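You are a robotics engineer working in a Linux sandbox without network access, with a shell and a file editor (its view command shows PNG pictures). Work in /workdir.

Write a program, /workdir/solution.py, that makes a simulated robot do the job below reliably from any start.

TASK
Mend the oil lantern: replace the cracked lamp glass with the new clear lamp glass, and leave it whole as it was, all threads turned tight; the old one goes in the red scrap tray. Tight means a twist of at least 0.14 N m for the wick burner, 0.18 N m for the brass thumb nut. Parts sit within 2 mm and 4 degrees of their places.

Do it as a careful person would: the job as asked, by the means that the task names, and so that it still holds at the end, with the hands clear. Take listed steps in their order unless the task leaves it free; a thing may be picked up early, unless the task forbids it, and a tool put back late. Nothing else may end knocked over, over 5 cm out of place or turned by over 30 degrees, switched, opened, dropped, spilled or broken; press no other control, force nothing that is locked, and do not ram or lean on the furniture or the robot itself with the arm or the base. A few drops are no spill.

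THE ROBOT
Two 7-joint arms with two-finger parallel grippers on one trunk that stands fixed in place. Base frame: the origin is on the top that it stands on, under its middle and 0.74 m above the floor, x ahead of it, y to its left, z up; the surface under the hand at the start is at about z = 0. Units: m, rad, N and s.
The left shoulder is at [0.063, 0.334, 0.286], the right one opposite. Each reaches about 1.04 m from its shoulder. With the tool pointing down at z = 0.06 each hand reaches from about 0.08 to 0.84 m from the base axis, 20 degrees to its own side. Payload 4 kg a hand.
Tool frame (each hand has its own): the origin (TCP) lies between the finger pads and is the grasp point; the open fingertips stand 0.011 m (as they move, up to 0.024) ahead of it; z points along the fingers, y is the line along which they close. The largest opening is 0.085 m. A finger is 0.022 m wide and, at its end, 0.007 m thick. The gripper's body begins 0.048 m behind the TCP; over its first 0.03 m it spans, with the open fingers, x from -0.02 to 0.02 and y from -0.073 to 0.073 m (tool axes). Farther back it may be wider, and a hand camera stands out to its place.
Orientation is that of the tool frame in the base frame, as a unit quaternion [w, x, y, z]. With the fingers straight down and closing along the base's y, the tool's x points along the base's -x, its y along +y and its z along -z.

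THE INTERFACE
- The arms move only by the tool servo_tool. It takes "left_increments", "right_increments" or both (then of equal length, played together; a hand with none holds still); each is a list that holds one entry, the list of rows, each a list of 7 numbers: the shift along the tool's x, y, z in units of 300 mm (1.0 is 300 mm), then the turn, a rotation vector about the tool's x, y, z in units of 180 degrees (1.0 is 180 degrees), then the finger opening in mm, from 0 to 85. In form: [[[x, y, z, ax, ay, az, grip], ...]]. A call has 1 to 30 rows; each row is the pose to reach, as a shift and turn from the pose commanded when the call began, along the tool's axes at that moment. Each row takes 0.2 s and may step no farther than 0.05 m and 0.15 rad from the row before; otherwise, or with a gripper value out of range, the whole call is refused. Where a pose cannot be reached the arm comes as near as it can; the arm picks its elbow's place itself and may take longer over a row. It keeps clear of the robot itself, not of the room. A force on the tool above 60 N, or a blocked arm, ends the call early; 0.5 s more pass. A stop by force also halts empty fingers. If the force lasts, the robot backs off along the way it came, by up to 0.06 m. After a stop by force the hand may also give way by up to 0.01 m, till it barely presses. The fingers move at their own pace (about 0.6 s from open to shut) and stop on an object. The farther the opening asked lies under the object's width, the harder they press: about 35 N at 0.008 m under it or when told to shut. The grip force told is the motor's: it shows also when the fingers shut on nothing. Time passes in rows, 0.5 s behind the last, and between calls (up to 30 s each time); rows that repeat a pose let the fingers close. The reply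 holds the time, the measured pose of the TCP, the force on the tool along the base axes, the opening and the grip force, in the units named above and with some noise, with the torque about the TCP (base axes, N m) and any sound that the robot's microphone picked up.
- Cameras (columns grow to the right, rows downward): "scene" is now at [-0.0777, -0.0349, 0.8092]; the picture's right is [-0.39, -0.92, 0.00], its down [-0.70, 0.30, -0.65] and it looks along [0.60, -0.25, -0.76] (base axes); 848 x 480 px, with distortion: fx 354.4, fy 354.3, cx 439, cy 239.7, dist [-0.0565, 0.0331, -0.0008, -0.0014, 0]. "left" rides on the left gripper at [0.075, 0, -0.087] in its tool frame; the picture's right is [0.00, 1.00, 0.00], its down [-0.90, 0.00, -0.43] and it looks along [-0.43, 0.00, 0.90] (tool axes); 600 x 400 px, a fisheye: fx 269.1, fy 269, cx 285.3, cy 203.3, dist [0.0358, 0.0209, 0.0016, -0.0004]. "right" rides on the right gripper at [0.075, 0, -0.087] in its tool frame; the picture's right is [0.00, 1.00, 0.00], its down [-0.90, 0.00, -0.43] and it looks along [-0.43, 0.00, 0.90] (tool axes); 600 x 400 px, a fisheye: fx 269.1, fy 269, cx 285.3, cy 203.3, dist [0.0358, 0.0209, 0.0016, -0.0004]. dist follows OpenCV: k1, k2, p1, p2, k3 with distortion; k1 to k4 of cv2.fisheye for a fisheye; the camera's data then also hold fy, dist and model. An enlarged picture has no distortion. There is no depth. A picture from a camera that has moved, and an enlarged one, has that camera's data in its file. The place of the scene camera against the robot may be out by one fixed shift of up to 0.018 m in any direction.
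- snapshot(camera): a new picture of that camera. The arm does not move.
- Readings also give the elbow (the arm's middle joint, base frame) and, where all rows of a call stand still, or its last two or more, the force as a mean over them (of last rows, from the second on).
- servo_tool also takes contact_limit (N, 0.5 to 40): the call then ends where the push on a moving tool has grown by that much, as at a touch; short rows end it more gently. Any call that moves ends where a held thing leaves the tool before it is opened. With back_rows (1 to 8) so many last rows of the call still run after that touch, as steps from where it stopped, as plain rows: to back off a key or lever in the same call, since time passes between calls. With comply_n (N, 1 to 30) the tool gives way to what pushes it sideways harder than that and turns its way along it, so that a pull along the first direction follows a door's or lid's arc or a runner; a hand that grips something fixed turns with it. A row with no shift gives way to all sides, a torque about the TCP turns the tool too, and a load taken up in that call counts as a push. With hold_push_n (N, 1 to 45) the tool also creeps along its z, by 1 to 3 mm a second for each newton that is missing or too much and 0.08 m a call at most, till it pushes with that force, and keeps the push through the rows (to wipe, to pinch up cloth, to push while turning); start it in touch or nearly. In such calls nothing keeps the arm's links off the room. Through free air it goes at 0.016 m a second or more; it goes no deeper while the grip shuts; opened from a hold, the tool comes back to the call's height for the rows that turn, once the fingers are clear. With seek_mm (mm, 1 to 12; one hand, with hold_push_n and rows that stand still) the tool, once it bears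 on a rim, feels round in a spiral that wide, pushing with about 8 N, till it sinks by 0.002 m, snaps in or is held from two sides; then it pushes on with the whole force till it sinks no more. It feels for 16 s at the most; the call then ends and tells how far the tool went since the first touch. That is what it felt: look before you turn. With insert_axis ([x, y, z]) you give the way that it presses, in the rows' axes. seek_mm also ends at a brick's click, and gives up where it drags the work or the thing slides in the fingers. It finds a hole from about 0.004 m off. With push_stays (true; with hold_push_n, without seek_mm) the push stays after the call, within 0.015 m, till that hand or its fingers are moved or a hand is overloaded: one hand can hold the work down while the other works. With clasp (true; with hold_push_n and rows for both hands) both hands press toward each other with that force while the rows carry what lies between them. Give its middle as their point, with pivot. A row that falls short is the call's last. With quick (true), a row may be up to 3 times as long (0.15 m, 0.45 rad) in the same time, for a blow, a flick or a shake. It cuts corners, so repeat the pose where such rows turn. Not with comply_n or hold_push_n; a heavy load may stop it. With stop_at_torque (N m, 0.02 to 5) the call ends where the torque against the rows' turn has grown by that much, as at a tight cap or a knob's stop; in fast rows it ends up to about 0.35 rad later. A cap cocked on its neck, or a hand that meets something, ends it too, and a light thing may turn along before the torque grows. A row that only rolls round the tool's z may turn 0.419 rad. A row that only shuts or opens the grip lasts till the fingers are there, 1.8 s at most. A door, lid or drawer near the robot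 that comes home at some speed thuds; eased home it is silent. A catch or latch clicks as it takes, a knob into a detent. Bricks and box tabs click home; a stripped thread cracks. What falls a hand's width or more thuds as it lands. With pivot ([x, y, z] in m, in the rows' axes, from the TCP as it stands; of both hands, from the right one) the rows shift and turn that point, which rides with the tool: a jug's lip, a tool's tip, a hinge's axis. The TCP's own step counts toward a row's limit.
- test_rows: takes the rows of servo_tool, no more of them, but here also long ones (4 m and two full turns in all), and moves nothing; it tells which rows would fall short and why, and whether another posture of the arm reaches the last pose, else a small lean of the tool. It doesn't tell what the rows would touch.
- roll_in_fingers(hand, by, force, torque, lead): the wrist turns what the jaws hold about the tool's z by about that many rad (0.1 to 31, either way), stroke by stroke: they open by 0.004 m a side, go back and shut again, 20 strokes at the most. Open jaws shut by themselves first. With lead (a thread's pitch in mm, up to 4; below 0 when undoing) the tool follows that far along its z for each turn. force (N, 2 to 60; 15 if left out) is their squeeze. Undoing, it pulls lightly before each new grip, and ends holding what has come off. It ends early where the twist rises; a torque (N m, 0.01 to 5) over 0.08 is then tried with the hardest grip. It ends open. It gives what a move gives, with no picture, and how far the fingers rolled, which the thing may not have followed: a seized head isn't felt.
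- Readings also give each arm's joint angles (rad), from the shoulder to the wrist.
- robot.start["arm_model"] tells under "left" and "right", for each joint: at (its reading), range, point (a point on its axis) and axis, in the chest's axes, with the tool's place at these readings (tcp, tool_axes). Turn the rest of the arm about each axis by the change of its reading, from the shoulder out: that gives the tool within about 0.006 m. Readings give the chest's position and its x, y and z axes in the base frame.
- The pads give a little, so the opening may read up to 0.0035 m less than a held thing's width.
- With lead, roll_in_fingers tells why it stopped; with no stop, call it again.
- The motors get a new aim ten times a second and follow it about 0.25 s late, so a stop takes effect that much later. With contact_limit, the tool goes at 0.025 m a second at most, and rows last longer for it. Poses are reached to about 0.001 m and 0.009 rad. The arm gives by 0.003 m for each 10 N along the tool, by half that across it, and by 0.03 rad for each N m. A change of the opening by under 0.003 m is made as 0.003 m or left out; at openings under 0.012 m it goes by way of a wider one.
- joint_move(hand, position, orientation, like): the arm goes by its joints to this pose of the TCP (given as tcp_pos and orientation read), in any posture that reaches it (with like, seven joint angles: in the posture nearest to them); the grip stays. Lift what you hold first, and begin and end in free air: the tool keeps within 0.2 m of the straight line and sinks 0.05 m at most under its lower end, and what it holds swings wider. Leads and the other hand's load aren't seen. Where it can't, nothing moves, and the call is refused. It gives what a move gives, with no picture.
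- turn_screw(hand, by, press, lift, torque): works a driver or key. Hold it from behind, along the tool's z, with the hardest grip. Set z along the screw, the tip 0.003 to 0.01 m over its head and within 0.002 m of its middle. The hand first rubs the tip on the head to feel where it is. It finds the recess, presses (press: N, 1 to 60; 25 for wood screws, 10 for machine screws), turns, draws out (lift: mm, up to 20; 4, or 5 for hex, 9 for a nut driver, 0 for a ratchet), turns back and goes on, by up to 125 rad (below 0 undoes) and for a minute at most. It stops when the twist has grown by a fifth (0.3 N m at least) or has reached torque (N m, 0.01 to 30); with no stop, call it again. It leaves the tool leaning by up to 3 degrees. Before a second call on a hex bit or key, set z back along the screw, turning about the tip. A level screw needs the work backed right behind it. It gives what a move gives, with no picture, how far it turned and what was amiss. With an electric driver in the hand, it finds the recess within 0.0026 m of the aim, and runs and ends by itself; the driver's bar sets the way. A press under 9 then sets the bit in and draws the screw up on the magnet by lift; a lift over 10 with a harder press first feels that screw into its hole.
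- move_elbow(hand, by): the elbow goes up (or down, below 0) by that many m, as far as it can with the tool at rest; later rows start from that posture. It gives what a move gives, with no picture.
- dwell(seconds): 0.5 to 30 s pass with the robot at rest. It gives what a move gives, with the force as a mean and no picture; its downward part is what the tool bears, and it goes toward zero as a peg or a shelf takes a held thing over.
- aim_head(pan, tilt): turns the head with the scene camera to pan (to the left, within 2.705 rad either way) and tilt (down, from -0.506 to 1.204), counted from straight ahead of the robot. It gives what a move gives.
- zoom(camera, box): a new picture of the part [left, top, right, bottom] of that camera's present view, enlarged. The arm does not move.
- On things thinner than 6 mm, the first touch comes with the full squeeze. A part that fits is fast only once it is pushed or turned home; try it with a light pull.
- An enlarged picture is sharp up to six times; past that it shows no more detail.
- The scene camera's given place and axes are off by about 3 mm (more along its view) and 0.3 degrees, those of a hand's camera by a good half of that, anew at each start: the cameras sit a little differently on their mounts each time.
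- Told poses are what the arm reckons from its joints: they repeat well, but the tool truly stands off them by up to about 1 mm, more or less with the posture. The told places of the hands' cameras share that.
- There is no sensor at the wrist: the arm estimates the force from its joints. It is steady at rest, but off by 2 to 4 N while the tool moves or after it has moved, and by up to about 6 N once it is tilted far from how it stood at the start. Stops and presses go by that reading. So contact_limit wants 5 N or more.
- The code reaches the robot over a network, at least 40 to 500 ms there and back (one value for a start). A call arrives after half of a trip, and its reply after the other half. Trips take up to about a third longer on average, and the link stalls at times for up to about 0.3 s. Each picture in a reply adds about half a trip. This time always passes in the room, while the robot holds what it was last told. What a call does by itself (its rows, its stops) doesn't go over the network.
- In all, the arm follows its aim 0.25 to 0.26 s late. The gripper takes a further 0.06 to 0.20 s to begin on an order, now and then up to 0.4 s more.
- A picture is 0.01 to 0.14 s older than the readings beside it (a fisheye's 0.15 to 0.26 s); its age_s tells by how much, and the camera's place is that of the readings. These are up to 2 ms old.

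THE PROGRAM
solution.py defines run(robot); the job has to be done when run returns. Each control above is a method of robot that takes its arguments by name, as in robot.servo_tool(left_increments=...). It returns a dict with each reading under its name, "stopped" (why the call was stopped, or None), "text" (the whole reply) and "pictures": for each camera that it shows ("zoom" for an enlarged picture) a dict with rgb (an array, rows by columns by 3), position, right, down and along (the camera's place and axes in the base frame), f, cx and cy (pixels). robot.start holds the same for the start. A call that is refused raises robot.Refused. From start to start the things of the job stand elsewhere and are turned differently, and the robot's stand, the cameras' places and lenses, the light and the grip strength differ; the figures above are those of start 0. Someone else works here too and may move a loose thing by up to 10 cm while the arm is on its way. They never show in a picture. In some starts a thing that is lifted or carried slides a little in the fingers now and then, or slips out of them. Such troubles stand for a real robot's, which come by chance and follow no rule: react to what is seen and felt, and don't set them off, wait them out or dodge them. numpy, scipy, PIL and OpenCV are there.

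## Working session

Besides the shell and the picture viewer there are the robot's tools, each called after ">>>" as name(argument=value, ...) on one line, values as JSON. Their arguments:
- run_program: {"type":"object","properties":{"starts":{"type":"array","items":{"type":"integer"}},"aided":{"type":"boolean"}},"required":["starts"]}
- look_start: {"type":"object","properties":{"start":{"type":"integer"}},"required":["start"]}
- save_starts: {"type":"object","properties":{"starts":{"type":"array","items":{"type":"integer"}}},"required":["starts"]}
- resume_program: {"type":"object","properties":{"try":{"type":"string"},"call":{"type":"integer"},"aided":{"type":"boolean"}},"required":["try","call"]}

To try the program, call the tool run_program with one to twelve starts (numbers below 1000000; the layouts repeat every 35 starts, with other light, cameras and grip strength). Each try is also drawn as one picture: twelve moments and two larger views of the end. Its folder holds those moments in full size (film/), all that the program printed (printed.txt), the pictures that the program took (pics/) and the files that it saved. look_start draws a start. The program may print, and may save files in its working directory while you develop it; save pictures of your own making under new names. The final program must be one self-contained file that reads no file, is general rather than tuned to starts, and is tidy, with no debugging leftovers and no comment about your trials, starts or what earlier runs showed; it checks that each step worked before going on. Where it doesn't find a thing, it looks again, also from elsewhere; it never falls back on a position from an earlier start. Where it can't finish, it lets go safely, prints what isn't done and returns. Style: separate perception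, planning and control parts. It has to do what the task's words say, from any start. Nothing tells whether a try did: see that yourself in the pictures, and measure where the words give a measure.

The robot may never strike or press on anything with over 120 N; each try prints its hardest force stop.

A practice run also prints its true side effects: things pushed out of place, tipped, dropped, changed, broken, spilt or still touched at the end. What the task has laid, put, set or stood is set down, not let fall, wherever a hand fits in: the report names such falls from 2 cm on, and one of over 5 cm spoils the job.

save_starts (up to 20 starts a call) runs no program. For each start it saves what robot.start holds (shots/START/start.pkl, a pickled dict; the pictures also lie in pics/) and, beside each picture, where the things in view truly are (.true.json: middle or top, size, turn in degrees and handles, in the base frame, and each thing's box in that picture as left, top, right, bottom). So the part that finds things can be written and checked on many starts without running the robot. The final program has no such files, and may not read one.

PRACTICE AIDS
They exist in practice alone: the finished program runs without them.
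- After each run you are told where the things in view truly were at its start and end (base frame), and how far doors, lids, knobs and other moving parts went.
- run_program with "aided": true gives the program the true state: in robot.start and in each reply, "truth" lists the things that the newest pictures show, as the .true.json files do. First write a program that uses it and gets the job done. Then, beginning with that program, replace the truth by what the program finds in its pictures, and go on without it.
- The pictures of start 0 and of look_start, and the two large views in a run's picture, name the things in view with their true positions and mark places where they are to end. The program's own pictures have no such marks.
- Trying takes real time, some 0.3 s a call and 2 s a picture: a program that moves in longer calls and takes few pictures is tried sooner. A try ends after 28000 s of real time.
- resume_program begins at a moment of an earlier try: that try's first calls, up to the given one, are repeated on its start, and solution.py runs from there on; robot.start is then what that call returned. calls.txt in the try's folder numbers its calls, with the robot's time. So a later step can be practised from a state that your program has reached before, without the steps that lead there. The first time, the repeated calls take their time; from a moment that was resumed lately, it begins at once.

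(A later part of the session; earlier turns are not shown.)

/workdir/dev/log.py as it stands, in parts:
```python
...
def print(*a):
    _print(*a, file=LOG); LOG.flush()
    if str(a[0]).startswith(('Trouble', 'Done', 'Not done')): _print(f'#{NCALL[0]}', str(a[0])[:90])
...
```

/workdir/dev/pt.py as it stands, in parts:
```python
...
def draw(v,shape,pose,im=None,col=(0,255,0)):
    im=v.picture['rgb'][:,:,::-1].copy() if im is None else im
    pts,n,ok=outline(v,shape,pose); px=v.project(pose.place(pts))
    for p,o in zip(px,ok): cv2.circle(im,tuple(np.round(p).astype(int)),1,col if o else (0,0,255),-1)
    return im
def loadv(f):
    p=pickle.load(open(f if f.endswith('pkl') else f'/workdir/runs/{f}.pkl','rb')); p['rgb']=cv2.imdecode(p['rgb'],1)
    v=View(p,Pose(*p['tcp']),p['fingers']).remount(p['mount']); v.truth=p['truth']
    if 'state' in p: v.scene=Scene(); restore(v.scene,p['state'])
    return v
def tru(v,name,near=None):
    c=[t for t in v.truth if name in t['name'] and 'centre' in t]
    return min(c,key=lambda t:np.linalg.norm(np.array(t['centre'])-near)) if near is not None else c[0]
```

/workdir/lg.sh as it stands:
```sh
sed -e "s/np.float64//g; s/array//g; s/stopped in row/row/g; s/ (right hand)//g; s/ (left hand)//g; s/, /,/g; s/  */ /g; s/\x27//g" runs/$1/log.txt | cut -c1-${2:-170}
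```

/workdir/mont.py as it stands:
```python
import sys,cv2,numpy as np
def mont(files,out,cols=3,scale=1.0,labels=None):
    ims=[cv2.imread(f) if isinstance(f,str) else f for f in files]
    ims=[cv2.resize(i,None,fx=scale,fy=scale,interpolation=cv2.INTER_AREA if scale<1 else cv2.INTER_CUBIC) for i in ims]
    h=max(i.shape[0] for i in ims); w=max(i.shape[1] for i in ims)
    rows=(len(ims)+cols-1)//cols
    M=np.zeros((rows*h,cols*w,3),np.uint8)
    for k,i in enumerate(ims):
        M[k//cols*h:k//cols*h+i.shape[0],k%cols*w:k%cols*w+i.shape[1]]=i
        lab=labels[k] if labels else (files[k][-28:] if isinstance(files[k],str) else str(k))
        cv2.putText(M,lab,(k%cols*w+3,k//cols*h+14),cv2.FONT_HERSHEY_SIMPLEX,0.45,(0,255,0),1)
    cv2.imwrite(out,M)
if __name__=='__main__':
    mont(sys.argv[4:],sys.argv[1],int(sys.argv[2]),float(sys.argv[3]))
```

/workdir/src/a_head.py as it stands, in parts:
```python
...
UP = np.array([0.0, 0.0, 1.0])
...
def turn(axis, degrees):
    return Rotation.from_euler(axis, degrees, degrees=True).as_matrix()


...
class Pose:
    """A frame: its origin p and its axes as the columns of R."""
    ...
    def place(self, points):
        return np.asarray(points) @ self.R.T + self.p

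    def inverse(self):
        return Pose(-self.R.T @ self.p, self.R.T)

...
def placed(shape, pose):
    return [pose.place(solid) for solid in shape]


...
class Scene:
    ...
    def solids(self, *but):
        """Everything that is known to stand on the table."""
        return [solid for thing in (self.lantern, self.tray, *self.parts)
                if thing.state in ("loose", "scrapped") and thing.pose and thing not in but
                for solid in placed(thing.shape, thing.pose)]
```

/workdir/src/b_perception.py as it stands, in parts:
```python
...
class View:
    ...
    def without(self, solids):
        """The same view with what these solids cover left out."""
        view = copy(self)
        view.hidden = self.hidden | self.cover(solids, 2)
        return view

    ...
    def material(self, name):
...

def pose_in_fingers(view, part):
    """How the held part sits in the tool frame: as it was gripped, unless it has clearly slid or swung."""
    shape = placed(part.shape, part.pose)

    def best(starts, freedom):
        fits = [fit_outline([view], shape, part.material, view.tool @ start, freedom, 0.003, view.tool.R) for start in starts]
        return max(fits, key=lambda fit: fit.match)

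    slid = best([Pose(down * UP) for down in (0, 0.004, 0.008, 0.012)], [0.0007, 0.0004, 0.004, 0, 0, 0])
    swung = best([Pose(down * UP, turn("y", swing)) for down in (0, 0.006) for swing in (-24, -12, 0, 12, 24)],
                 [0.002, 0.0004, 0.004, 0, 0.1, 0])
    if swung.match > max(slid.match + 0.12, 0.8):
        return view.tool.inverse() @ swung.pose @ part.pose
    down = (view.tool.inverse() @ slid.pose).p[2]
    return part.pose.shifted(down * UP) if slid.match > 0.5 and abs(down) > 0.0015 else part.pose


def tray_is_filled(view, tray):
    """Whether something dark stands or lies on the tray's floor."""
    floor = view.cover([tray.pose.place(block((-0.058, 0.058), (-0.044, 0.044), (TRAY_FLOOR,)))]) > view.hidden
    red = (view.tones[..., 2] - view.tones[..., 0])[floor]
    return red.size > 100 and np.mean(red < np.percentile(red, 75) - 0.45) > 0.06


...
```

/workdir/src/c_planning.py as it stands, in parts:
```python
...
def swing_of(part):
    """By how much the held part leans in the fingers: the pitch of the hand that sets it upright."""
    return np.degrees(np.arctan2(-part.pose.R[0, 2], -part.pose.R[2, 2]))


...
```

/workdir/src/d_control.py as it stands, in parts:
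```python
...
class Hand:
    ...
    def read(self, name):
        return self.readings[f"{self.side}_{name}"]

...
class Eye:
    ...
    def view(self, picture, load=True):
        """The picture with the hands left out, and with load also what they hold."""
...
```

```bash
cd /workdir && sh lg.sh 015_start6 200 | grep -v "contact |" | awk '/== put on hood/{f=1} f' | head -50; ls runs/015_start6 | head -30
```

```text
#195 t422 == put on hood
 #207 t436 inhand hood [-0.3 0. 14. ] sw 0.2 F 33.9 true [-2. 0.2 14.3] 0
 #210 t441 lantern [ 560. -262.2] 135.3 true [0.559,-0.263] 135.0 0
 #211 t441 inhand hood [-0.3 0. 17.2] sw 0.2 F 33.6 true [-1.3 -0.8 14.6] 0
 #215 t446 inhand hood [-0.3 0. 17.2] sw 0.2 F 33.8 true [-1.3 -0.4 17.1] 0
 #219 t451 inhand hood [-0.3 0. 17.2] sw 0.2 F 33.1 true [-1.7 -0.6 16.5] 1
 #223 t456 inhand hood [-0.3 0. 17.2] sw 0.2 F 33.7 true [-1.5 -0.7 17.2] 0
 #228 t462 inhand hood [-0.3 0. 17.2] sw 0.2 F 34.1 true [-1.4 -0.8 16.9] 0
 #233 t467 inhand hood [-0.3 0. 17.2] sw 0.2 F 33.7 true [-1.3 -0.2 17. ] 0
 #237 t472 inhand hood [-0.3 0. 17.2] sw 0.2 F 33.9 true [-1.6 -0.4 16.6] 0
 #242 t478 inhand hood [-0.3 0. 17.2] sw 0.2 F 33.4 true [-1.4 -0.5 16.6] 0
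 #247 t484 inhand hood [-0.3 0. 17.2] sw 0.2 F 33.8 true [-1.9 -0.5 16.5] 1
 #255 t494 inhand hood [-0.3 0. 17.2] sw 0.2 F 33.7 true [-1. -0.5 16.5] 2
 #260 t499 inhand hood [-0.3 0. 17.2] sw 0.2 F 33.5 true [-2. -0.5 15.8] 0
 #265 t505 inhand hood [-0.3 0. 17.2] sw 0.2 F 33.7 true [-1.6 -0.8 14.8] 1
 #273 t515 inhand hood [-0.3 0. 17.2] sw 0.2 F 33.7 true [-1.7 -0.4 15.5] 2
 #277 t520 inhand hood [-0.3 0. 17.2] sw 0.2 F 33.7 true [-1.6 -0.6 15. ] 0
 #281 t524 inhand hood [-0.3 0. 17.2] sw 0.2 F 34.0 true [-2.1 -1. 13.9] 1
 #285 t529 inhand hood [-0.3 0. 17.2] sw 0.2 F 34.0 true [-2.1 -0.8 19.1] 1
 #289 t534 inhand hood [-0.3 0. 17.2] sw 0.2 F 33.6 true [-2.2 -0.4 19.4] 1
 #295 t541 inhand hood [-0.3 0. 17.2] sw 0.2 F 33.6 true [-2.2 -0.4 18.1] 2
 #299 t545 inhand hood [-0.3 0. 17.2] sw 0.2 F 33.9 true [-1.9 -1.1 18.2] 2
 #304 t551 inhand hood [-0.3 0. 17.2] sw 0.2 F 33.9 true [-2.3 -0.6 18.7] 2
Trouble: the hood did not go on
 #309 t557 survey scrap tray [ 706. -381.] t0 err 1.3; thumb nut [ 390. -129.] t0 err 1.4; thumb nut [426. -69.] t0 err 1.8
#309 t557 == set aside hood
 #314 t563 inhand hood [-0.3 0. 19.7] sw 0.2 F 33.7 true [-2.3 0.2 17.7] 2
#318 t570 == put on hood
 #331 t584 inhand hood [ 0.4 -0.1 14.1] sw 0.0 F 33.8 true [-0.7 -0.4 14.1] 0
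 #334 t589 lantern [ 560. -262.4] 135.3 true [0.559,-0.263] 135.0 0
 #335 t589 inhand hood [ 0.4 -0.1 14.1] sw 0.0 F 34.1 true [-0.9 -1.1 14.7] 0
#341 t599 == put on thumb nut
 #344 t602 survey scrap tray [ 707. -380.] t0 err 2.1; thumb nut [ 390. -129.] t0 err 1.6; thumb nut [426. -69.] t0 err 1.9
 #352 t613 pressed [ 593.4 -213.3 57.4] [-5.9,6.9,19.4]
 #363 t626 inhand thumb nut [-0.4 -0. 16.5] sw -0.3 F 30.3 true [-2.1 -0.9 16.3] 0
 #366 t630 lantern [ 559.7 -263. ] 135.0 true [0.559,-0.263] 135.0 0
 #367 t630 inhand thumb nut [-0.4 -0. 16.5] sw -0.3 F 29.5 true [-1.3 -1.1 16.9] 0
 #390 t712 screw -5.01 1.2/1.0/0.5/-0.04 0.5/0.7/0.4/-0.14 0.8/0.8/0.4/0.04 0.7/0.6/0.3/-0.03 0.6/0.6/0.2/0.03 0.2/0.9/0.4/-0.05 0.8/0.6/0.4/0.01 0.3/0.1/0.3/0.02 0.5/1.5/0.4/0.01 0.7/1.6/0.4/-0.05 el
#392 t715 == run down thumb nut
 #395 t721 lantern [ 559.4 -264.4] 135.8 true [0.559,-0.264] 135.0 0
 #398 t726 top 189.8 lift 0.40 counted 0.60
#398 t726 == put on thumb nut
 #410 t740 inhand thumb nut [ 0.1 -0.1 15.5] sw 0.1 F 29.2 true [-0.7 -0.6 15.9] 0
 #413 t745 lantern [ 559.1 -264.4] 135.9 true [0.559,-0.264] 135.0 0
 #414 t745 inhand thumb nut [ 0.1 -0.1 15.5] sw 0.1 F 28.7 true [-0.2 -0.6 14.8] 0
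 #437 t825 screw -5.01 1.0/0.3/0.1/0.00 0.3/0.5/0.2/0.01 0.4/0.3/0.4/-0.06 0.3/0.6/0.3/0.01 0.2/0.7/0.5/-0.02 0.5/0.8/0.5/-0.09 0.7/0.3/0.5/-0.07 0.3/0.7/0.6/0.06 0.6/1.1/0.5/-0.04 0.8/1.1/0.5/-0.07 e
#439 t827 == run down thumb nut
 #442 t833 lantern [ 559.2 -264.2] 135.0 true [0.559,-0.264] 135.0 0
 #445 t838 top 189.5 lift 0.20 counted 0.60
#445 t838 == tighten nuts lantern
calls.txt
film.png
log.txt
printed.txt
s011.pkl
s054.pkl
s064.pkl
s098.pkl
s108.pkl
s118.pkl
s128.pkl
s136.pkl
s149.pkl
s164.pkl
s195.pkl
s309.pkl
s318.pkl
s341.pkl
s392.pkl
s398.pkl
s439.pkl
s445.pkl
s529.pkl
solution.py
v005.pkl
v007.pkl
v009.pkl
v011.pkl
v013.pkl
v016.pkl
```

```bash
cd /workdir && sh lg.sh 015_start8 200 | grep -B12 -A25 Trouble
```

```text
#100 t297 == set aside thumb nut
 #106 t304 inhand thumb nut [-0.1 0.1 18.8] sw 0.6 F 30.8 true [ 0. -0.8 16.7] 1
 #108 t309 right z33.8 contact | []
#110 t312 == take off hood
 #113 t316 lantern [ 559.1 -260.9] 135.0 true [0.558,-0.262] 135.0 0
#118 t324 == set aside hood
 #124 t331 inhand hood [-0.3 0.1 14.5] sw 0.0 F 34.8 true [-0.6 0. 15. ] 0
 #126 t336 right z43.8 contact | []
#128 t339 == take off cracked glass
 #131 t343 lantern [ 559.4 -261.2] 135.3 true [0.558,-0.262] 135.0 0
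#136 t352 == scrap cracked glass
 #138 t354 right z244.7 row 4: the held thing left the tool; the commanded pose is now the measured one | []
Trouble: the right arm was stopped: row 4: the held thing left the tool; the commanded pose is now the measured one
 #153 t383 survey scrap tray [ 706. -380.] t0 err 2.3; thumb nut [ 405. -218.] t0 err 0.9; thumb nut [ 431. -159.] t0 err 1.7; hood [ 311. -160.] t0 err 1.3; clear glass [401. -68.] t0 err 0.9
#153 t383 == take off cracked glass
 #155 t386 lantern [ 559.2 -261.4] 135.3 true [0.558,-0.262] 135.0 0
#160 t395 == scrap cracked glass
 #166 t402 inhand cracked glass [ 0.4 0.1 36.9] sw 0.1 F 16.9 true [ 0.6 -0.9 37. ] 0
 #168 t407 right z85.9 contact | []
#173 t414 == tighten burner lantern
 #175 t416 survey scrap tray [ 707. -380.] t0 err 2.3; thumb nut [ 405. -218.] t0 err 0.7; thumb nut [ 430. -160.] t0 err 1.4; hood [ 311. -160.] t0 err 1.0; clear glass [400. -69.] t0 err 0.6
 #183 t428 left z58.9 contact | []
 #184 t430 pressed [ 592.7 -212.2 58.6] [-5.4,4.0,18.5]
 #186 t432 lantern [ 559.1 -261.7] 134.8 true [0.558,-0.262] 135.0 0
 #192 t447 right z68.7 row 1: the torque grew by the amount asked; the commanded pose is now the measured one | []
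 #196 t451 twist 0.18 [(98,0.05),(97,-0.13),(95,0.44),(91,0.5),(88,0.49),(88,0.31)]
 #199 t455 right z68.4 row 1: the torque grew by the amount asked; the commanded pose is now the measured one | []
 #203 t460 twist 0.33 [(98,0.17),(97,-0.06),(94,0.44),(91,0.51),(88,0.42),(88,0.11)]
#205 t464 == put on clear glass
 #221 t488 inhand clear glass [ 0.5 -0.1 37.2] sw 0.3 F 17.2 true [ 0.1 0.1 37.8] 0
 #224 t493 lantern [ 559.3 -261.1] 134.9 true [0.558,-0.262] 135.0 0
 #225 t493 inhand clear glass [ 0.5 -0.1 37.2] sw 0.3 F 19.5 true [-0.7 1.1 37.4] 0
 #230 t503 right z118.6 contact | []
#232 t506 == put on hood
 #244 t522 inhand hood [-0.2 -0.1 14.5] sw -0.0 F 34.5 true [-1.6 -0.2 14.5] 0
 #247 t527 lantern [ 558.7 -261.5] 134.8 true [0.558,-0.262] 135.0 0
 #248 t527 inhand hood [-0.2 -0.1 14.5] sw -0.0 F 34.4 true [-0.9 -1.1 14.2] 0
 #252 t535 right z163.4 contact | []
```

```bash
cd /workdir && sh lg.sh 015_start6 200 | awk '/== put on clear/{f=1} f' | head -64 | grep -v inhand; cat runs/015_start6/printed.txt | tail -30
```

```text
#164 t375 == put on clear glass
 #186 t409 lantern [ 559.9 -262.5] 135.4 true [0.559,-0.263] 135.0 0
 #193 t419 right z118.1 contact | []
#195 t422 == put on hood
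 #210 t441 lantern [ 560. -262.2] 135.3 true [0.559,-0.263] 135.0 0
 #214 t446 right z182.1 contact | []
 #218 t451 right z181.5 contact | []
 #222 t456 right z182.2 contact | []
 #227 t462 right z181.9 contact | []
 #232 t467 right z182.0 contact | []
 #236 t472 right z181.6 contact | []
 #241 t478 right z181.6 contact | []
 #246 t484 right z181.5 contact | []
 #254 t494 right z179.5 contact | []
 #259 t499 right z180.8 contact | []
 #264 t505 right z180.8 contact | []
 #272 t515 right z178.5 contact | []
 #276 t520 right z181.0 contact | []
 #280 t524 right z178.9 contact | []
 #284 t529 right z184.1 contact | []
 #288 t534 right z183.4 contact | []
 #294 t541 right z184.1 contact | []
 #298 t545 right z182.2 contact | []
 #303 t551 right z181.7 contact | []
Trouble: the hood did not go on
 #309 t557 survey scrap tray [ 706. -381.] t0 err 1.3; thumb nut [ 390. -129.] t0 err 1.4; thumb nut [426. -69.] t0 err 1.8
#309 t557 == set aside hood
 #316 t567 right z47.6 contact | []
#318 t570 == put on hood
 #334 t589 lantern [ 560. -262.4] 135.3 true [0.559,-0.263] 135.0 0
 #339 t596 right z163.5 contact | []
#341 t599 == put on thumb nut
 #344 t602 survey scrap tray [ 707. -380.] t0 err 2.1; thumb nut [ 390. -129.] t0 err 1.6; thumb nut [426. -69.] t0 err 1.9
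 #351 t611 left z57.8 contact | []
 #352 t613 pressed [ 593.4 -213.3 57.4] [-5.9,6.9,19.4]
 #366 t630 lantern [ 559.7 -263. ] 135.0 true [0.559,-0.263] 135.0 0
#305 Trouble: the hood did not go on
#538 Done: the lantern is mended, and the cracked glass is in the scrap tray.
wall 3519
```

```bash
cd /workdir && python3 v/show.py 4 0.8 runs/015_start6/v207.pkl runs/015_start6/v211.pkl runs/015_start6/v215.pkl runs/015_start6/v219.pkl runs/015_start6/v255.pkl runs/015_start6/v304.pkl runs/015_start6/v331.pkl runs/015_start6/v335.pkl; cat v/show.py; cat dev/pt.py
```

```text
import sys,pickle,cv2,numpy as np
sys.path.insert(0,'/workdir')
from mont import mont
fs=[]
for i,f in enumerate(sys.argv[3:]):
    p=pickle.load(open(f,'rb')); im=cv2.imdecode(p['rgb'],1)[:,:,::-1]; cv2.imwrite(f'/tmp/s{i}.png',im); fs.append(f'/tmp/s{i}.png')
import subprocess; subprocess.run(['python3','/workdir/mont.py','/workdir/v/m.png',sys.argv[1],sys.argv[2],*fs])
import pickle,time,sys,glob,json
exec(open('/workdir/src/a_head.py').read()+open('/workdir/src/b_perception.py').read()+open('/workdir/src/c_planning.py').read())
sys.path.insert(0,'/workdir')
np.set_printoptions(precision=2,suppress=True,linewidth=200)
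_l=open('/workdir/dev/log.py').read(); exec(_l[_l.index('def restore'):_l.index('def wrap')])
def draw(v,shape,pose,im=None,col=(0,255,0)):
    im=v.picture['rgb'][:,:,::-1].copy() if im is None else im
    pts,n,ok=outline(v,shape,pose); px=v.project(pose.place(pts))
    for p,o in zip(px,ok): cv2.circle(im,tuple(np.round(p).astype(int)),1,col if o else (0,0,255),-1)
    return im
def loadv(f):
    p=pickle.load(open(f if f.endswith('pkl') else f'/workdir/runs/{f}.pkl','rb')); p['rgb']=cv2.imdecode(p['rgb'],1)
    v=View(p,Pose(*p['tcp']),p['fingers']).remount(p['mount']); v.truth=p['truth']
    if 'state' in p: v.scene=Scene(); restore(v.scene,p['state'])
    return v
def tru(v,name,near=None):
    c=[t for t in v.truth if name in t['name'] and 'centre' in t]
    return min(c,key=lambda t:np.linalg.norm(np.array(t['centre'])-near)) if near is not None else c[0]
```

View /workdir/v/m.png

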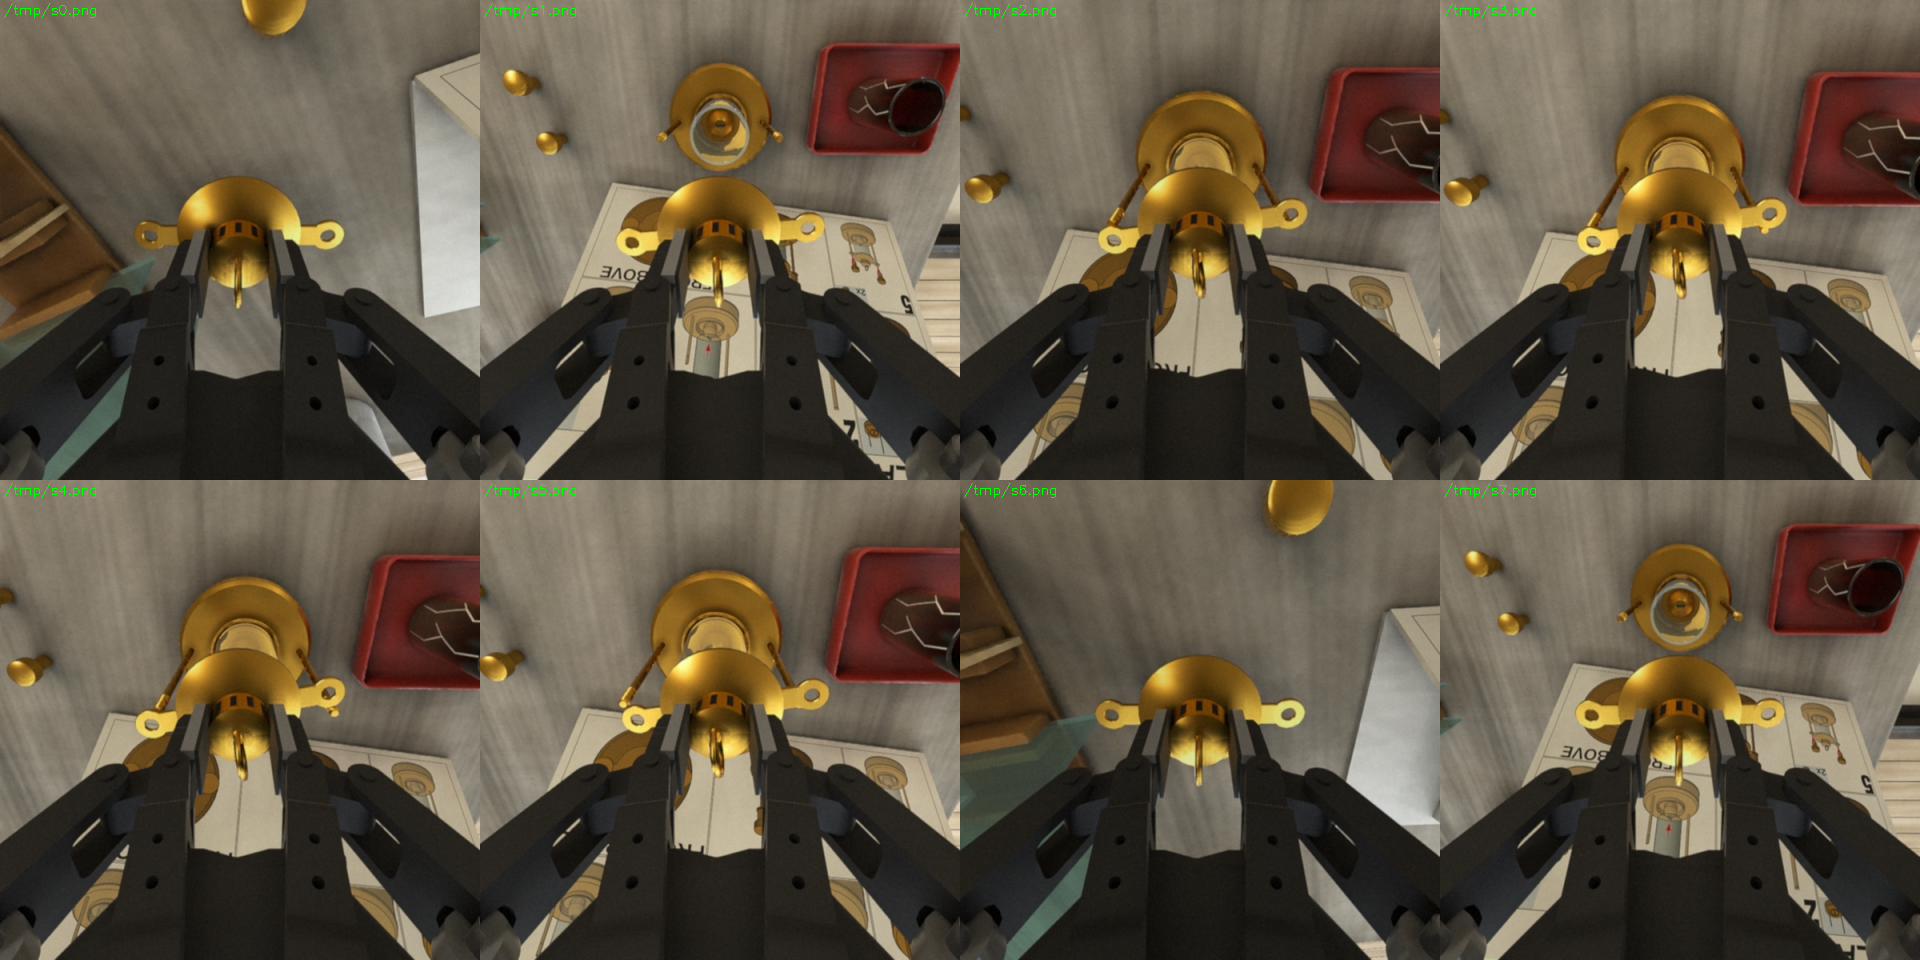

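```bash
cd /workdir && sh lg.sh 015_start17 200 | grep -v "contact |" | grep -B12 -A16 Trouble; echo; sh lg.sh 015_start17 200 | grep -A6 "== scrap"
```

```text
 #169 t348 inhand cracked glass [-9. 0.1 41.8] sw -12.8 F 18.6 true [-1. -0.6 37.6] 0
#176 t357 == tighten burner lantern
 #178 t359 lantern [ 559.3 -262.3] 135.6 true [0.558,-0.263] 135.0 0
 #184 t372 right z68.3 row 1: the torque grew by the amount asked; the commanded pose is now the measured one | []
 #188 t375 twist 0.44 [(99,0.18),(95,-0.26),(93,0.32),(90,0.32),(87,0.12),(87,-0.12)]
#190 t378 == put on clear glass
 #205 t396 inhand clear glass [ 0.9 0. 36.9] sw -0.0 F 18.6 true [-1.1 0.2 36.7] 0
 #208 t400 lantern [ 559.3 -262.7] 135.3 true [0.558,-0.263] 135.0 0
 #209 t400 inhand clear glass [ 0.9 0. 36.9] sw -0.0 F 19.2 true [-0.6 0.5 36.6] 0
#214 t408 == put on hood
 #226 t420 inhand hood [-0.4 0. 14.4] sw 0.1 F 38.6 true [-1.2 0.2 14.3] 0
 #227 t422 right z208.3 row 4: the held thing left the tool; the commanded pose is now the measured one | []
Trouble: the right arm was stopped: row 4: the held thing left the tool; the commanded pose is now the measured one
 #231 t426 survey scrap tray [ 707. -382.] t0 err 0.4; thumb nut [ 431. -146.] t0 err 0.4; thumb nut [ 376. -105.] t0 err 0.8; hood [ 279. -169.] t0 err 1.9
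#231 t426 == put on hood
 #241 t437 inhand hood [ 0.2 0. 13.8] sw 0.2 F 38.5 true [-0.5 -0.2 14.1] 0
 #244 t441 lantern [ 559.5 -262.8] 135.4 true [0.558,-0.263] 135.0 0
 #245 t441 inhand hood [ 0.2 0. 13.8] sw 0.2 F 38.9 true [-0.3 -0.7 13.8] 0
#250 t449 == put on thumb nut
 #253 t451 survey scrap tray [ 705. -381.] t0 err 1.9; thumb nut [ 430. -146.] t0 err 1.1; thumb nut [ 374. -105.] t0 err 1.0
 #262 t462 pressed [ 592.8 -213.3 58. ] [-5.7,5.8,19.8]
 #273 t474 inhand thumb nut [ 0.4 0. 16.3] sw -0.2 F 34.4 true [-0.2 0.9 16.2] 0
 #276 t480 lantern [ 559.7 -263.3] 135.6 true [0.558,-0.263] 135.0 0
 #277 t480 inhand thumb nut [ 0.4 0. 16.3] sw -0.2 F 34.3 true [-0.5 -0.9 16.5] 1
 #300 t555 screw -5.01 0.7/1.0/0.2/-0.02 0.4/0.6/0.6/0.02 0.9/0.5/0.4/0.01 0.4/0.5/0.5/-0.10 0.6/1.1/0.4/0.00 0.3/1.2/0.5/0.02 0.2/1.2/0.3/0.20 0.0/1.4/0.5/0.11 0.5/0.9/0.3/0.04 0.6/1.0/0.3/0.11 el 0.
#302 t557 == run down thumb nut
 #305 t562 lantern [ 559.3 -265.8] 136.7 true [0.559,-0.265] 137.0 0
 #308 t567 top 189.4 lift 0.50 counted 0.60
#308 t567 == put on thumb nut

#163 t342 == scrap cracked glass
 #169 t348 inhand cracked glass [-9. 0.1 41.8] sw -12.8 F 18.6 true [-1. -0.6 37.6] 0
 #171 t352 right z90.5 contact | []
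#176 t357 == tighten burner lantern
 #178 t359 lantern [ 559.3 -262.3] 135.6 true [0.558,-0.263] 135.0 0
 #184 t372 right z68.3 row 1: the torque grew by the amount asked; the commanded pose is now the measured one | []
 #188 t375 twist 0.44 [(99,0.18),(95,-0.26),(93,0.32),(90,0.32),(87,0.12),(87,-0.12)]
```

```bash
cd /workdir && sh lg.sh 015_start10 200 | grep -v "contact |" | grep -B16 -A12 Trouble
```

```text
 #97 t291 screw 6.55 0.2/0.4/0.3/0.29 0.7/0.3/0.4/0.10 0.8/0.6/0.3/0.00 0.8/0.6/0.3/0.13 0.6/0.4/0.3/-0.05 0.3/0.3/0.3/-0.17 0.4/0.4/0.3/0.00 0.2/0.8/0.4/0.04 0.5/0.9/0.3/-0.03 0.6/0.7/0.3/0.11 0.1/1.
#98 t293 == set aside thumb nut
 #104 t301 inhand thumb nut [ 1.1 0.1 16.4] sw -0.2 F 35.8 true [ 0.1 0.4 15.7] 0
#108 t308 == take off hood
 #111 t312 lantern [ 558.8 -262.2] 135.8 true [0.559,-0.263] 136.0 0
#117 t321 == set aside hood
 #123 t328 inhand hood [ 0.1 -0.1 13.9] sw -0.0 F 39.4 true [-0.1 0.4 14.4] 0
#127 t335 == take off cracked glass
 #130 t339 lantern [ 559. -262.1] 135.8 true [0.559,-0.263] 136.0 0
#137 t350 == scrap cracked glass
 #143 t358 inhand cracked glass [-15.2 0.1 40. ] sw -24.4 F 19.9 true [-0. 0.2 36.8] 0
#150 t368 == tighten burner lantern
 #152 t371 lantern [ 559.4 -262.6] 135.7 true [0.559,-0.263] 135.0 0
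 #158 t386 right z68.2 row 1: the torque grew by the amount asked; the commanded pose is now the measured one | []
 #162 t390 twist 0.29 [(99,0.01),(97,-0.1),(95,0.39),(91,0.54),(88,0.39),(88,0.1)]
#164 t393 == put on clear glass
Trouble: the clear glass is not where it was
 #177 t415 survey scrap tray [ 706. -379.] t0 err 2.9; thumb nut [ 404. -210.] t0 err 2.5; thumb nut [ 413. -139.] t0 err 1.1; hood [ 299. -176.] t0 err 1.6; clear glass [ 529. -157.] t0 err 1.7
#177 t415 == put on clear glass
 #188 t429 inhand clear glass [-0.8 0.1 36.6] sw -0.2 F 19.7 true [-1.6 0.2 36.9] 0
 #191 t435 lantern [ 559.1 -262.3] 137.0 true [0.559,-0.263] 135.0 0
 #192 t435 inhand clear glass [-0.8 0.1 36.6] sw -0.2 F 19.1 true [-0.8 0.6 36.7] 1
#200 t448 == put on hood
 #213 t464 inhand hood [ 0.5 -0. 13.5] sw 0.1 F 39.9 true [ 0.3 0.8 14. ] 0
 #216 t470 lantern [ 559.2 -262.1] 135.6 true [0.559,-0.263] 135.0 0
 #217 t470 inhand hood [ 0.5 -0. 13.5] sw 0.1 F 39.7 true [-0.4 0.1 13.9] 0
#223 t480 == put on thumb nut
 #226 t483 survey scrap tray [ 706. -380.] t0 err 2.7; thumb nut [ 404. -211.] t0 err 1.7; thumb nut [ 414. -139.] t0 err 0.7
 #234 t495 pressed [ 593.2 -213.2 58.7] [-10.2,8.0,18.4]
```

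```bash
cd /workdir && cat > t13.py <<'E'
exec(open('dev/pt.py').read())
from mont import mont
ims=[]
for f in ['015_start10/v143','015_start17/v169','015_start8/v166']:
    v=loadv(f); s=v.scene; p=s.held
    w=v.without(s.solids())
    pose=pose_in_fingers(w,p)
    im=draw(w,p.shape,v.tool@p.pose); im=draw(w,p.shape,v.tool@pose,im,(255,255,0))
    m=(v.material(p.material)*255).astype(np.uint8); m=np.dstack([m,m,m]); m[w.hidden>0,0]=128
    ims.append(np.vstack([im,m]))
cv2.imwrite('v/m.png',cv2.resize(np.hstack(ims),None,fx=.8,fy=.8))
E
python3 t13.py
```

```text
(no output)
```

View /workdir/v/m.png

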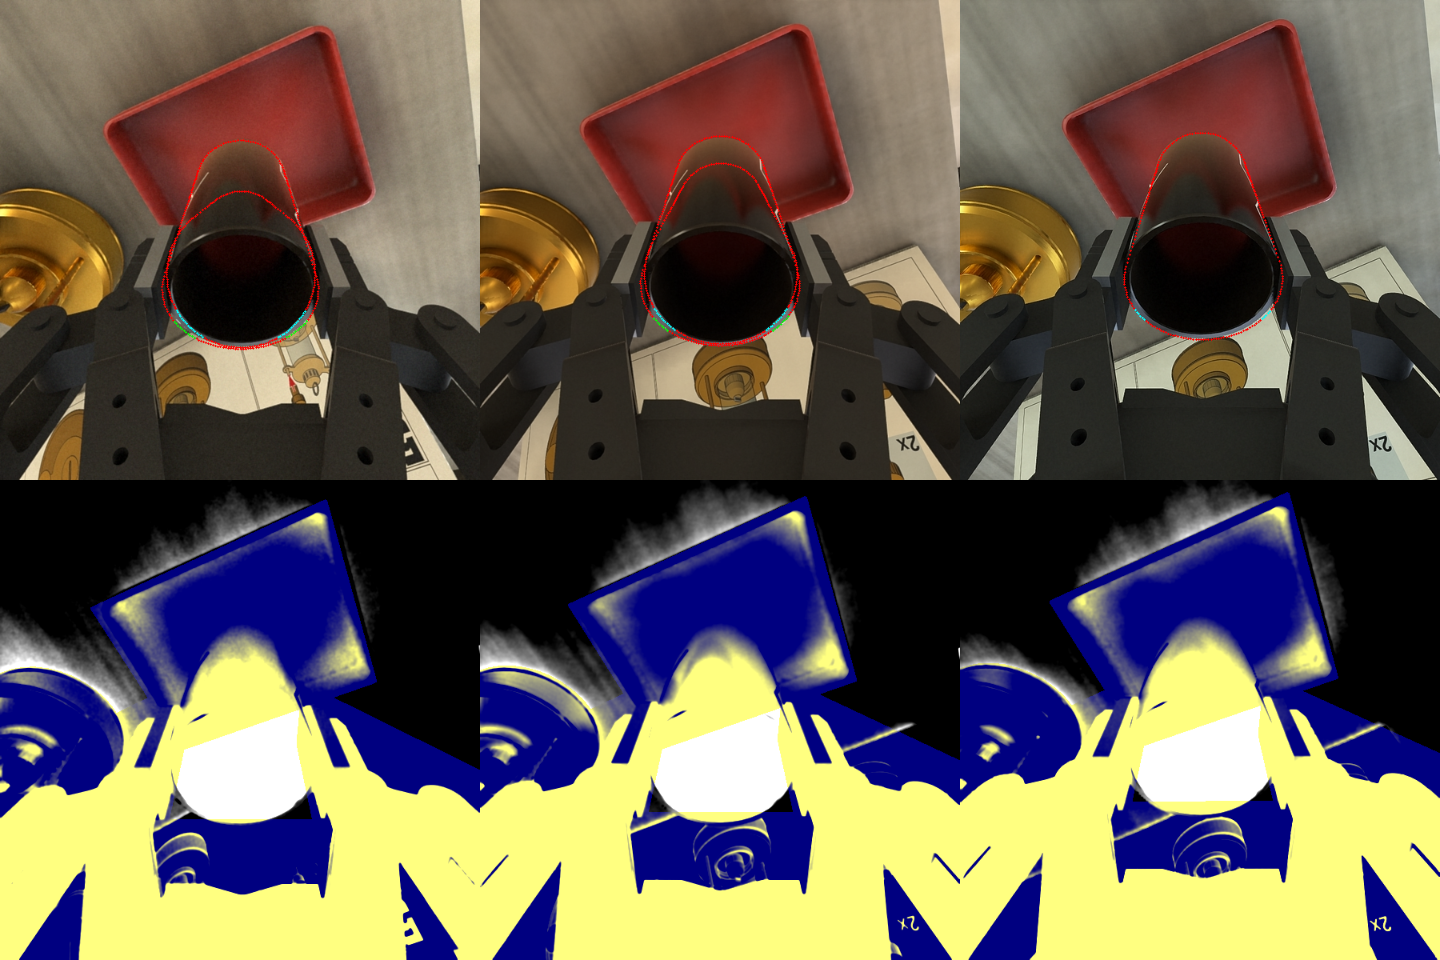

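```bash
cd /workdir && python3 - <<'E'
import re
p='src/b_perception.py'; s=open(p).read()
old=s[s.index('def pose_in_fingers'):s.index('def tray_is_filled')]
new='''def pose_in_fingers(view, part):
    """How the held part sits in the tool frame: as before, unless it has clearly slid, turned or swung."""
    shape = placed(part.shape, part.pose)
    downs, turns, spin = (0, 0.004, 0.008, 0.012), (0,) if part.is_round else (0, -6, 6, -12, 12), 0.1 * (not part.is_round)

    def best(starts, freedom):
        fits = [fit_outline([view], shape, part.material, view.tool @ start, freedom, 0.003, view.tool.R) for start in starts]
        return max(fits, key=lambda fit: fit.match * fit.in_sight)

    slid = best([Pose(down * UP, turn("z", by)) for down in downs for by in turns], [0.0007, 0.0004, 0.004, 0, 0, spin])
    if slid.match < 0.85:
        swung = best([Pose(down * UP, turn("y", by)) for down in downs[::2] for by in (-24, -12, 0, 12, 24)],
                     [0.002, 0.0004, 0.004, 0, 0.1, spin])
        if swung.match > max(slid.match + 0.12, 0.8) and swung.in_sight > 0.3:
            return view.tool.inverse() @ swung.pose @ part.pose
    if slid.match < 0.5 or slid.in_sight < 0.2:
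        return part.pose
    change = view.tool.inverse() @ slid.pose
    return Pose(change.p * UP * (abs(change.p[2]) > 0.0015), change.R) @ part.pose


'''
s=s.replace(old,new); open(p,'w').write(s)
E
cat > t14.py <<'E'
exec(open('dev/pt.py').read())
import re
NAMES = {'thumb nut': 'nut', 'hood': 'hood', 'cracked glass': 'cracked', 'clear glass': 'clear lamp'}
_fo=fit_outline; FITS=[]
def fit_outline(*a,**k):
    f=_fo(*a,**k); FITS.append(f); return f
for run in sys.argv[2:]:
  for l in open(f'runs/{run}/log.txt'):
    m=re.match(r' +#(\d+) t\d+ inhand (.*?) \[',l)
    if not m or sys.argv[1] not in m[2]: continue
    if run=='015_start6' and 220<int(m[1])<300: continue
    v=loadv(f'{run}/v{int(m[1]):03d}'); s=v.scene; p=s.held
    w=v.without([x for t in (s.lantern,*s.parts) if t.state in('loose','scrapped') and t.pose and t.material==p.material for x in placed(t.shape,t.pose)])
    FITS.clear(); t0=time.time(); pose=pose_in_fingers(w,p); t=tru(v,NAMES[p.name],v.tool.p)
    b=max(FITS[:4 if p.is_round else 20],key=lambda f:f.match*f.in_sight)
    p0=p.pose; p.pose=pose
    print(run[4:],m[1],p.name[:7],'mid',p.middle*1000,'true',(v.tool.inverse().place(np.array(t['centre']))*1000).round(1),f'sw {swing_of(p):.1f}',
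      *([f'yaw {(v.tool@pose).yaw%180:.1f} was {(v.tool@p0).yaw%180:.1f} true {t["yaw"]%180}'] if not p.is_round else []),f'm {b.match:.2f} s {b.in_sight:.2f} n {len(FITS)} {time.time()-t0:.1f}s')
E
python3 t14.py hood 015_start6 015_start10 015_start17 015_start11; python3 t14.py glass 015_start6 015_start10 015_start17 015_start11 015_start8 015_start9
```

```text
start6 124 hood mid [-0.12 -0.09 13.7 ] true [-1.9  0.7 14.3] sw -0.2 yaw 107.9 was 112.0 true 108.0 m 0.95 s 0.69 n 20 0.4s
start6 207 hood mid [-0.31  0.04 14.  ] true [-2.   0.2 14.3] sw 0.2 yaw 107.9 was 107.8 true 108.0 m 0.97 s 0.69 n 20 0.4s
start6 211 hood mid [-0.3   0.07 14.  ] true [-1.3 -0.8 14.6] sw 0.2 yaw 140.5 was 135.2 true 141.0 m 0.76 s 0.70 n 30 0.5s
start6 215 hood mid [-0.3   0.09 17.18] true [-1.3 -0.4 17.1] sw 0.2 yaw 144.4 was 135.2 true 145.0 m 0.93 s 0.45 n 20 0.3s
start6 219 hood mid [-0.29  0.09 17.18] true [-1.7 -0.6 16.5] sw 0.2 yaw 145.2 was 135.2 true 145.0 m 0.92 s 0.41 n 20 0.3s
start6 304 hood mid [-0.3   0.09 17.18] true [-2.3 -0.6 18.7] sw 0.2 yaw 144.7 was 135.6 true 146.0 m 0.75 s 0.43 n 30 0.5s
start6 314 hood mid [-0.29  0.09 17.18] true [-2.3  0.2 17.7] sw 0.2 yaw 122.3 was 112.9 true 124.0 m 0.76 s 0.71 n 30 0.5s
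start6 331 hood mid [ 0.37 -0.13 15.61] true [-0.7 -0.4 14.1] sw 0.0 yaw 123.6 was 123.4 true 124.0 m 0.97 s 0.71 n 20 0.3s
start6 335 hood mid [ 0.37 -0.13 14.1 ] true [-0.9 -1.1 14.7] sw 0.0 yaw 135.6 was 135.4 true 136.0 m 0.75 s 0.70 n 30 0.5s
start10 123 hood mid [ 0.13 -0.05 13.9 ] true [-0.1  0.4 14.4] sw -0.0 yaw 112.6 was 112.7 true 112.0 m 0.89 s 0.71 n 20 0.3s
start10 213 hood mid [ 0.45 -0.01 13.5 ] true [ 0.3  0.8 14. ] sw 0.1 yaw 112.6 was 112.5 true 112.0 m 0.97 s 0.70 n 20 0.4s
start10 217 hood mid [ 0.45 -0.01 13.5 ] true [-0.4  0.1 13.9] sw 0.1 yaw 136.9 was 136.9 true 137.0 m 0.92 s 0.71 n 20 0.3s
start17 150 hood mid [ 0.73  0.12 14.9 ] true [-0.   0.4 14.6] sw 0.1 yaw 116.6 was 113.7 true 117.0 m 0.97 s 0.71 n 20 0.4s
start17 226 hood mid [-0.41  0.04 14.4 ] true [-1.2  0.2 14.3] sw 0.1 yaw 116.8 was 116.7 true 117.0 m 0.97 s 0.69 n 20 0.4s
start17 241 hood mid [ 0.16  0.03 13.8 ] true [-0.5 -0.2 14.1] sw 0.2 yaw 113.3 was 113.2 true 113.0 m 0.95 s 0.71 n 20 0.4s
start17 245 hood mid [ 0.16  0.03 13.8 ] true [-0.3 -0.7 13.8] sw 0.2 yaw 136.1 was 135.6 true 136.0 m 0.80 s 0.70 n 30 0.5s
start11 124 hood mid [ 0.77 -0.05 13.7 ] true [ 0.6 -0.3 14.4] sw -0.0 yaw 67.2 was 67.1 true 67.0 m 0.92 s 0.70 n 20 0.4s
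start11 203 hood mid [ 0.22  0.02 14.3 ] true [ 0.5 -0.6 14.5] sw 0.2 yaw 67.3 was 67.3 true 67.0 m 0.98 s 0.70 n 20 0.3s
start11 207 hood mid [ 0.22  0.02 14.3 ] true [ 0.3 -0.1 15. ] sw 0.2 yaw 133.9 was 134.1 true 134.0 m 0.78 s 0.67 n 30 0.5s
start6 142 cracked mid [-0.03 -0.2  36.7 ] true [-0.  -1.  37.5] sw -0.0 m 0.24 s 0.54 n 14 0.1s
start6 183 clear g mid [ 0.05 -0.16 36.9 ] true [-0.1  0.2 37.4] sw 0.2 m 1.00 s 0.51 n 4 0.0s
start6 187 clear g mid [ 0.05 -0.16 36.9 ] true [-0.5 -0.  37.3] sw 0.2 m 0.77 s 0.49 n 14 0.1s
start10 143 cracked mid [ 0.17 -0.08 36.9 ] true [-0.   0.2 36.8] sw 0.0 m 0.25 s 0.59 n 14 0.1s
start10 188 clear g mid [-0.76  0.07 36.6 ] true [-1.6  0.2 36.9] sw -0.2 m 0.88 s 0.53 n 4 0.0s
start10 192 clear g mid [-0.76  0.07 36.6 ] true [-0.8  0.6 36.7] sw -0.2 m 0.85 s 0.52 n 4 0.0s
start17 26 clear g mid [ 0.15 -0.07 36.7 ] true [-0.4 -0.3 36.6] sw 0.5 m 0.94 s 0.51 n 4 0.0s
start17 32 clear g mid [ 0.15 -0.07 36.7 ] true [-0.5  0.1 36.6] sw 0.5 m 1.00 s 0.50 n 4 0.0s
start17 169 cracked mid [-0.33 -0.12 37.9 ] true [-1.  -0.6 37.6] sw -0.1 m 0.24 s 0.54 n 14 0.1s
start17 205 clear g mid [ 0.91  0.   36.9 ] true [-1.1  0.2 36.7] sw -0.0 m 1.00 s 0.51 n 4 0.0s
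start17 209 clear g mid [ 0.91  0.   36.9 ] true [-0.6  0.5 36.6] sw -0.0 m 0.88 s 0.51 n 4 0.0s
start11 142 cracked mid [-4.39 -0.7  46.99] true [ 0.4 -0.4 42.8] sw -5.4 m 0.44 s 0.65 n 14 0.1s
start11 177 clear g mid [ 0.25  0.18 36.9 ] true [ 0.4 -0.5 36.9] sw 0.0 m 1.00 s 0.47 n 4 0.0s
start11 181 clear g mid [ 0.25  0.18 41.23] true [-1.  -0.5 40.5] sw 0.0 m 0.78 s 0.56 n 14 0.1s
start11 189 clear g mid [ 0.25  0.18 41.08] true [-0.3 -0.1 46.8] sw 0.0 m 0.36 s 0.72 n 14 0.1s
start8 166 cracked mid [ 0.44  0.12 36.9 ] true [ 0.6 -0.9 37. ] sw 0.1 m 0.35 s 0.51 n 14 0.1s
start8 221 clear g mid [ 0.5  -0.05 37.2 ] true [ 0.1  0.1 37.8] sw 0.3 m 1.00 s 0.51 n 4 0.0s
start8 225 clear g mid [ 0.5  -0.05 37.2 ] true [-0.7  1.1 37.4] sw 0.3 m 0.79 s 0.47 n 14 0.1s
start9 141 cracked mid [-0.16  0.05 37.1 ] true [-0.8 -0.7 37. ] sw -0.1 m 0.22 s 0.55 n 14 0.1s
start9 179 clear g mid [-0.13  0.08 36.8 ] true [-0.3 -1.2 36.6] sw 0.0 m 1.00 s 0.53 n 4 0.0s
start9 183 clear g mid [-0.13  0.08 36.8 ] true [-1.7  0.2 37.2] sw 0.0 m 0.85 s 0.54 n 14 0.1s
```

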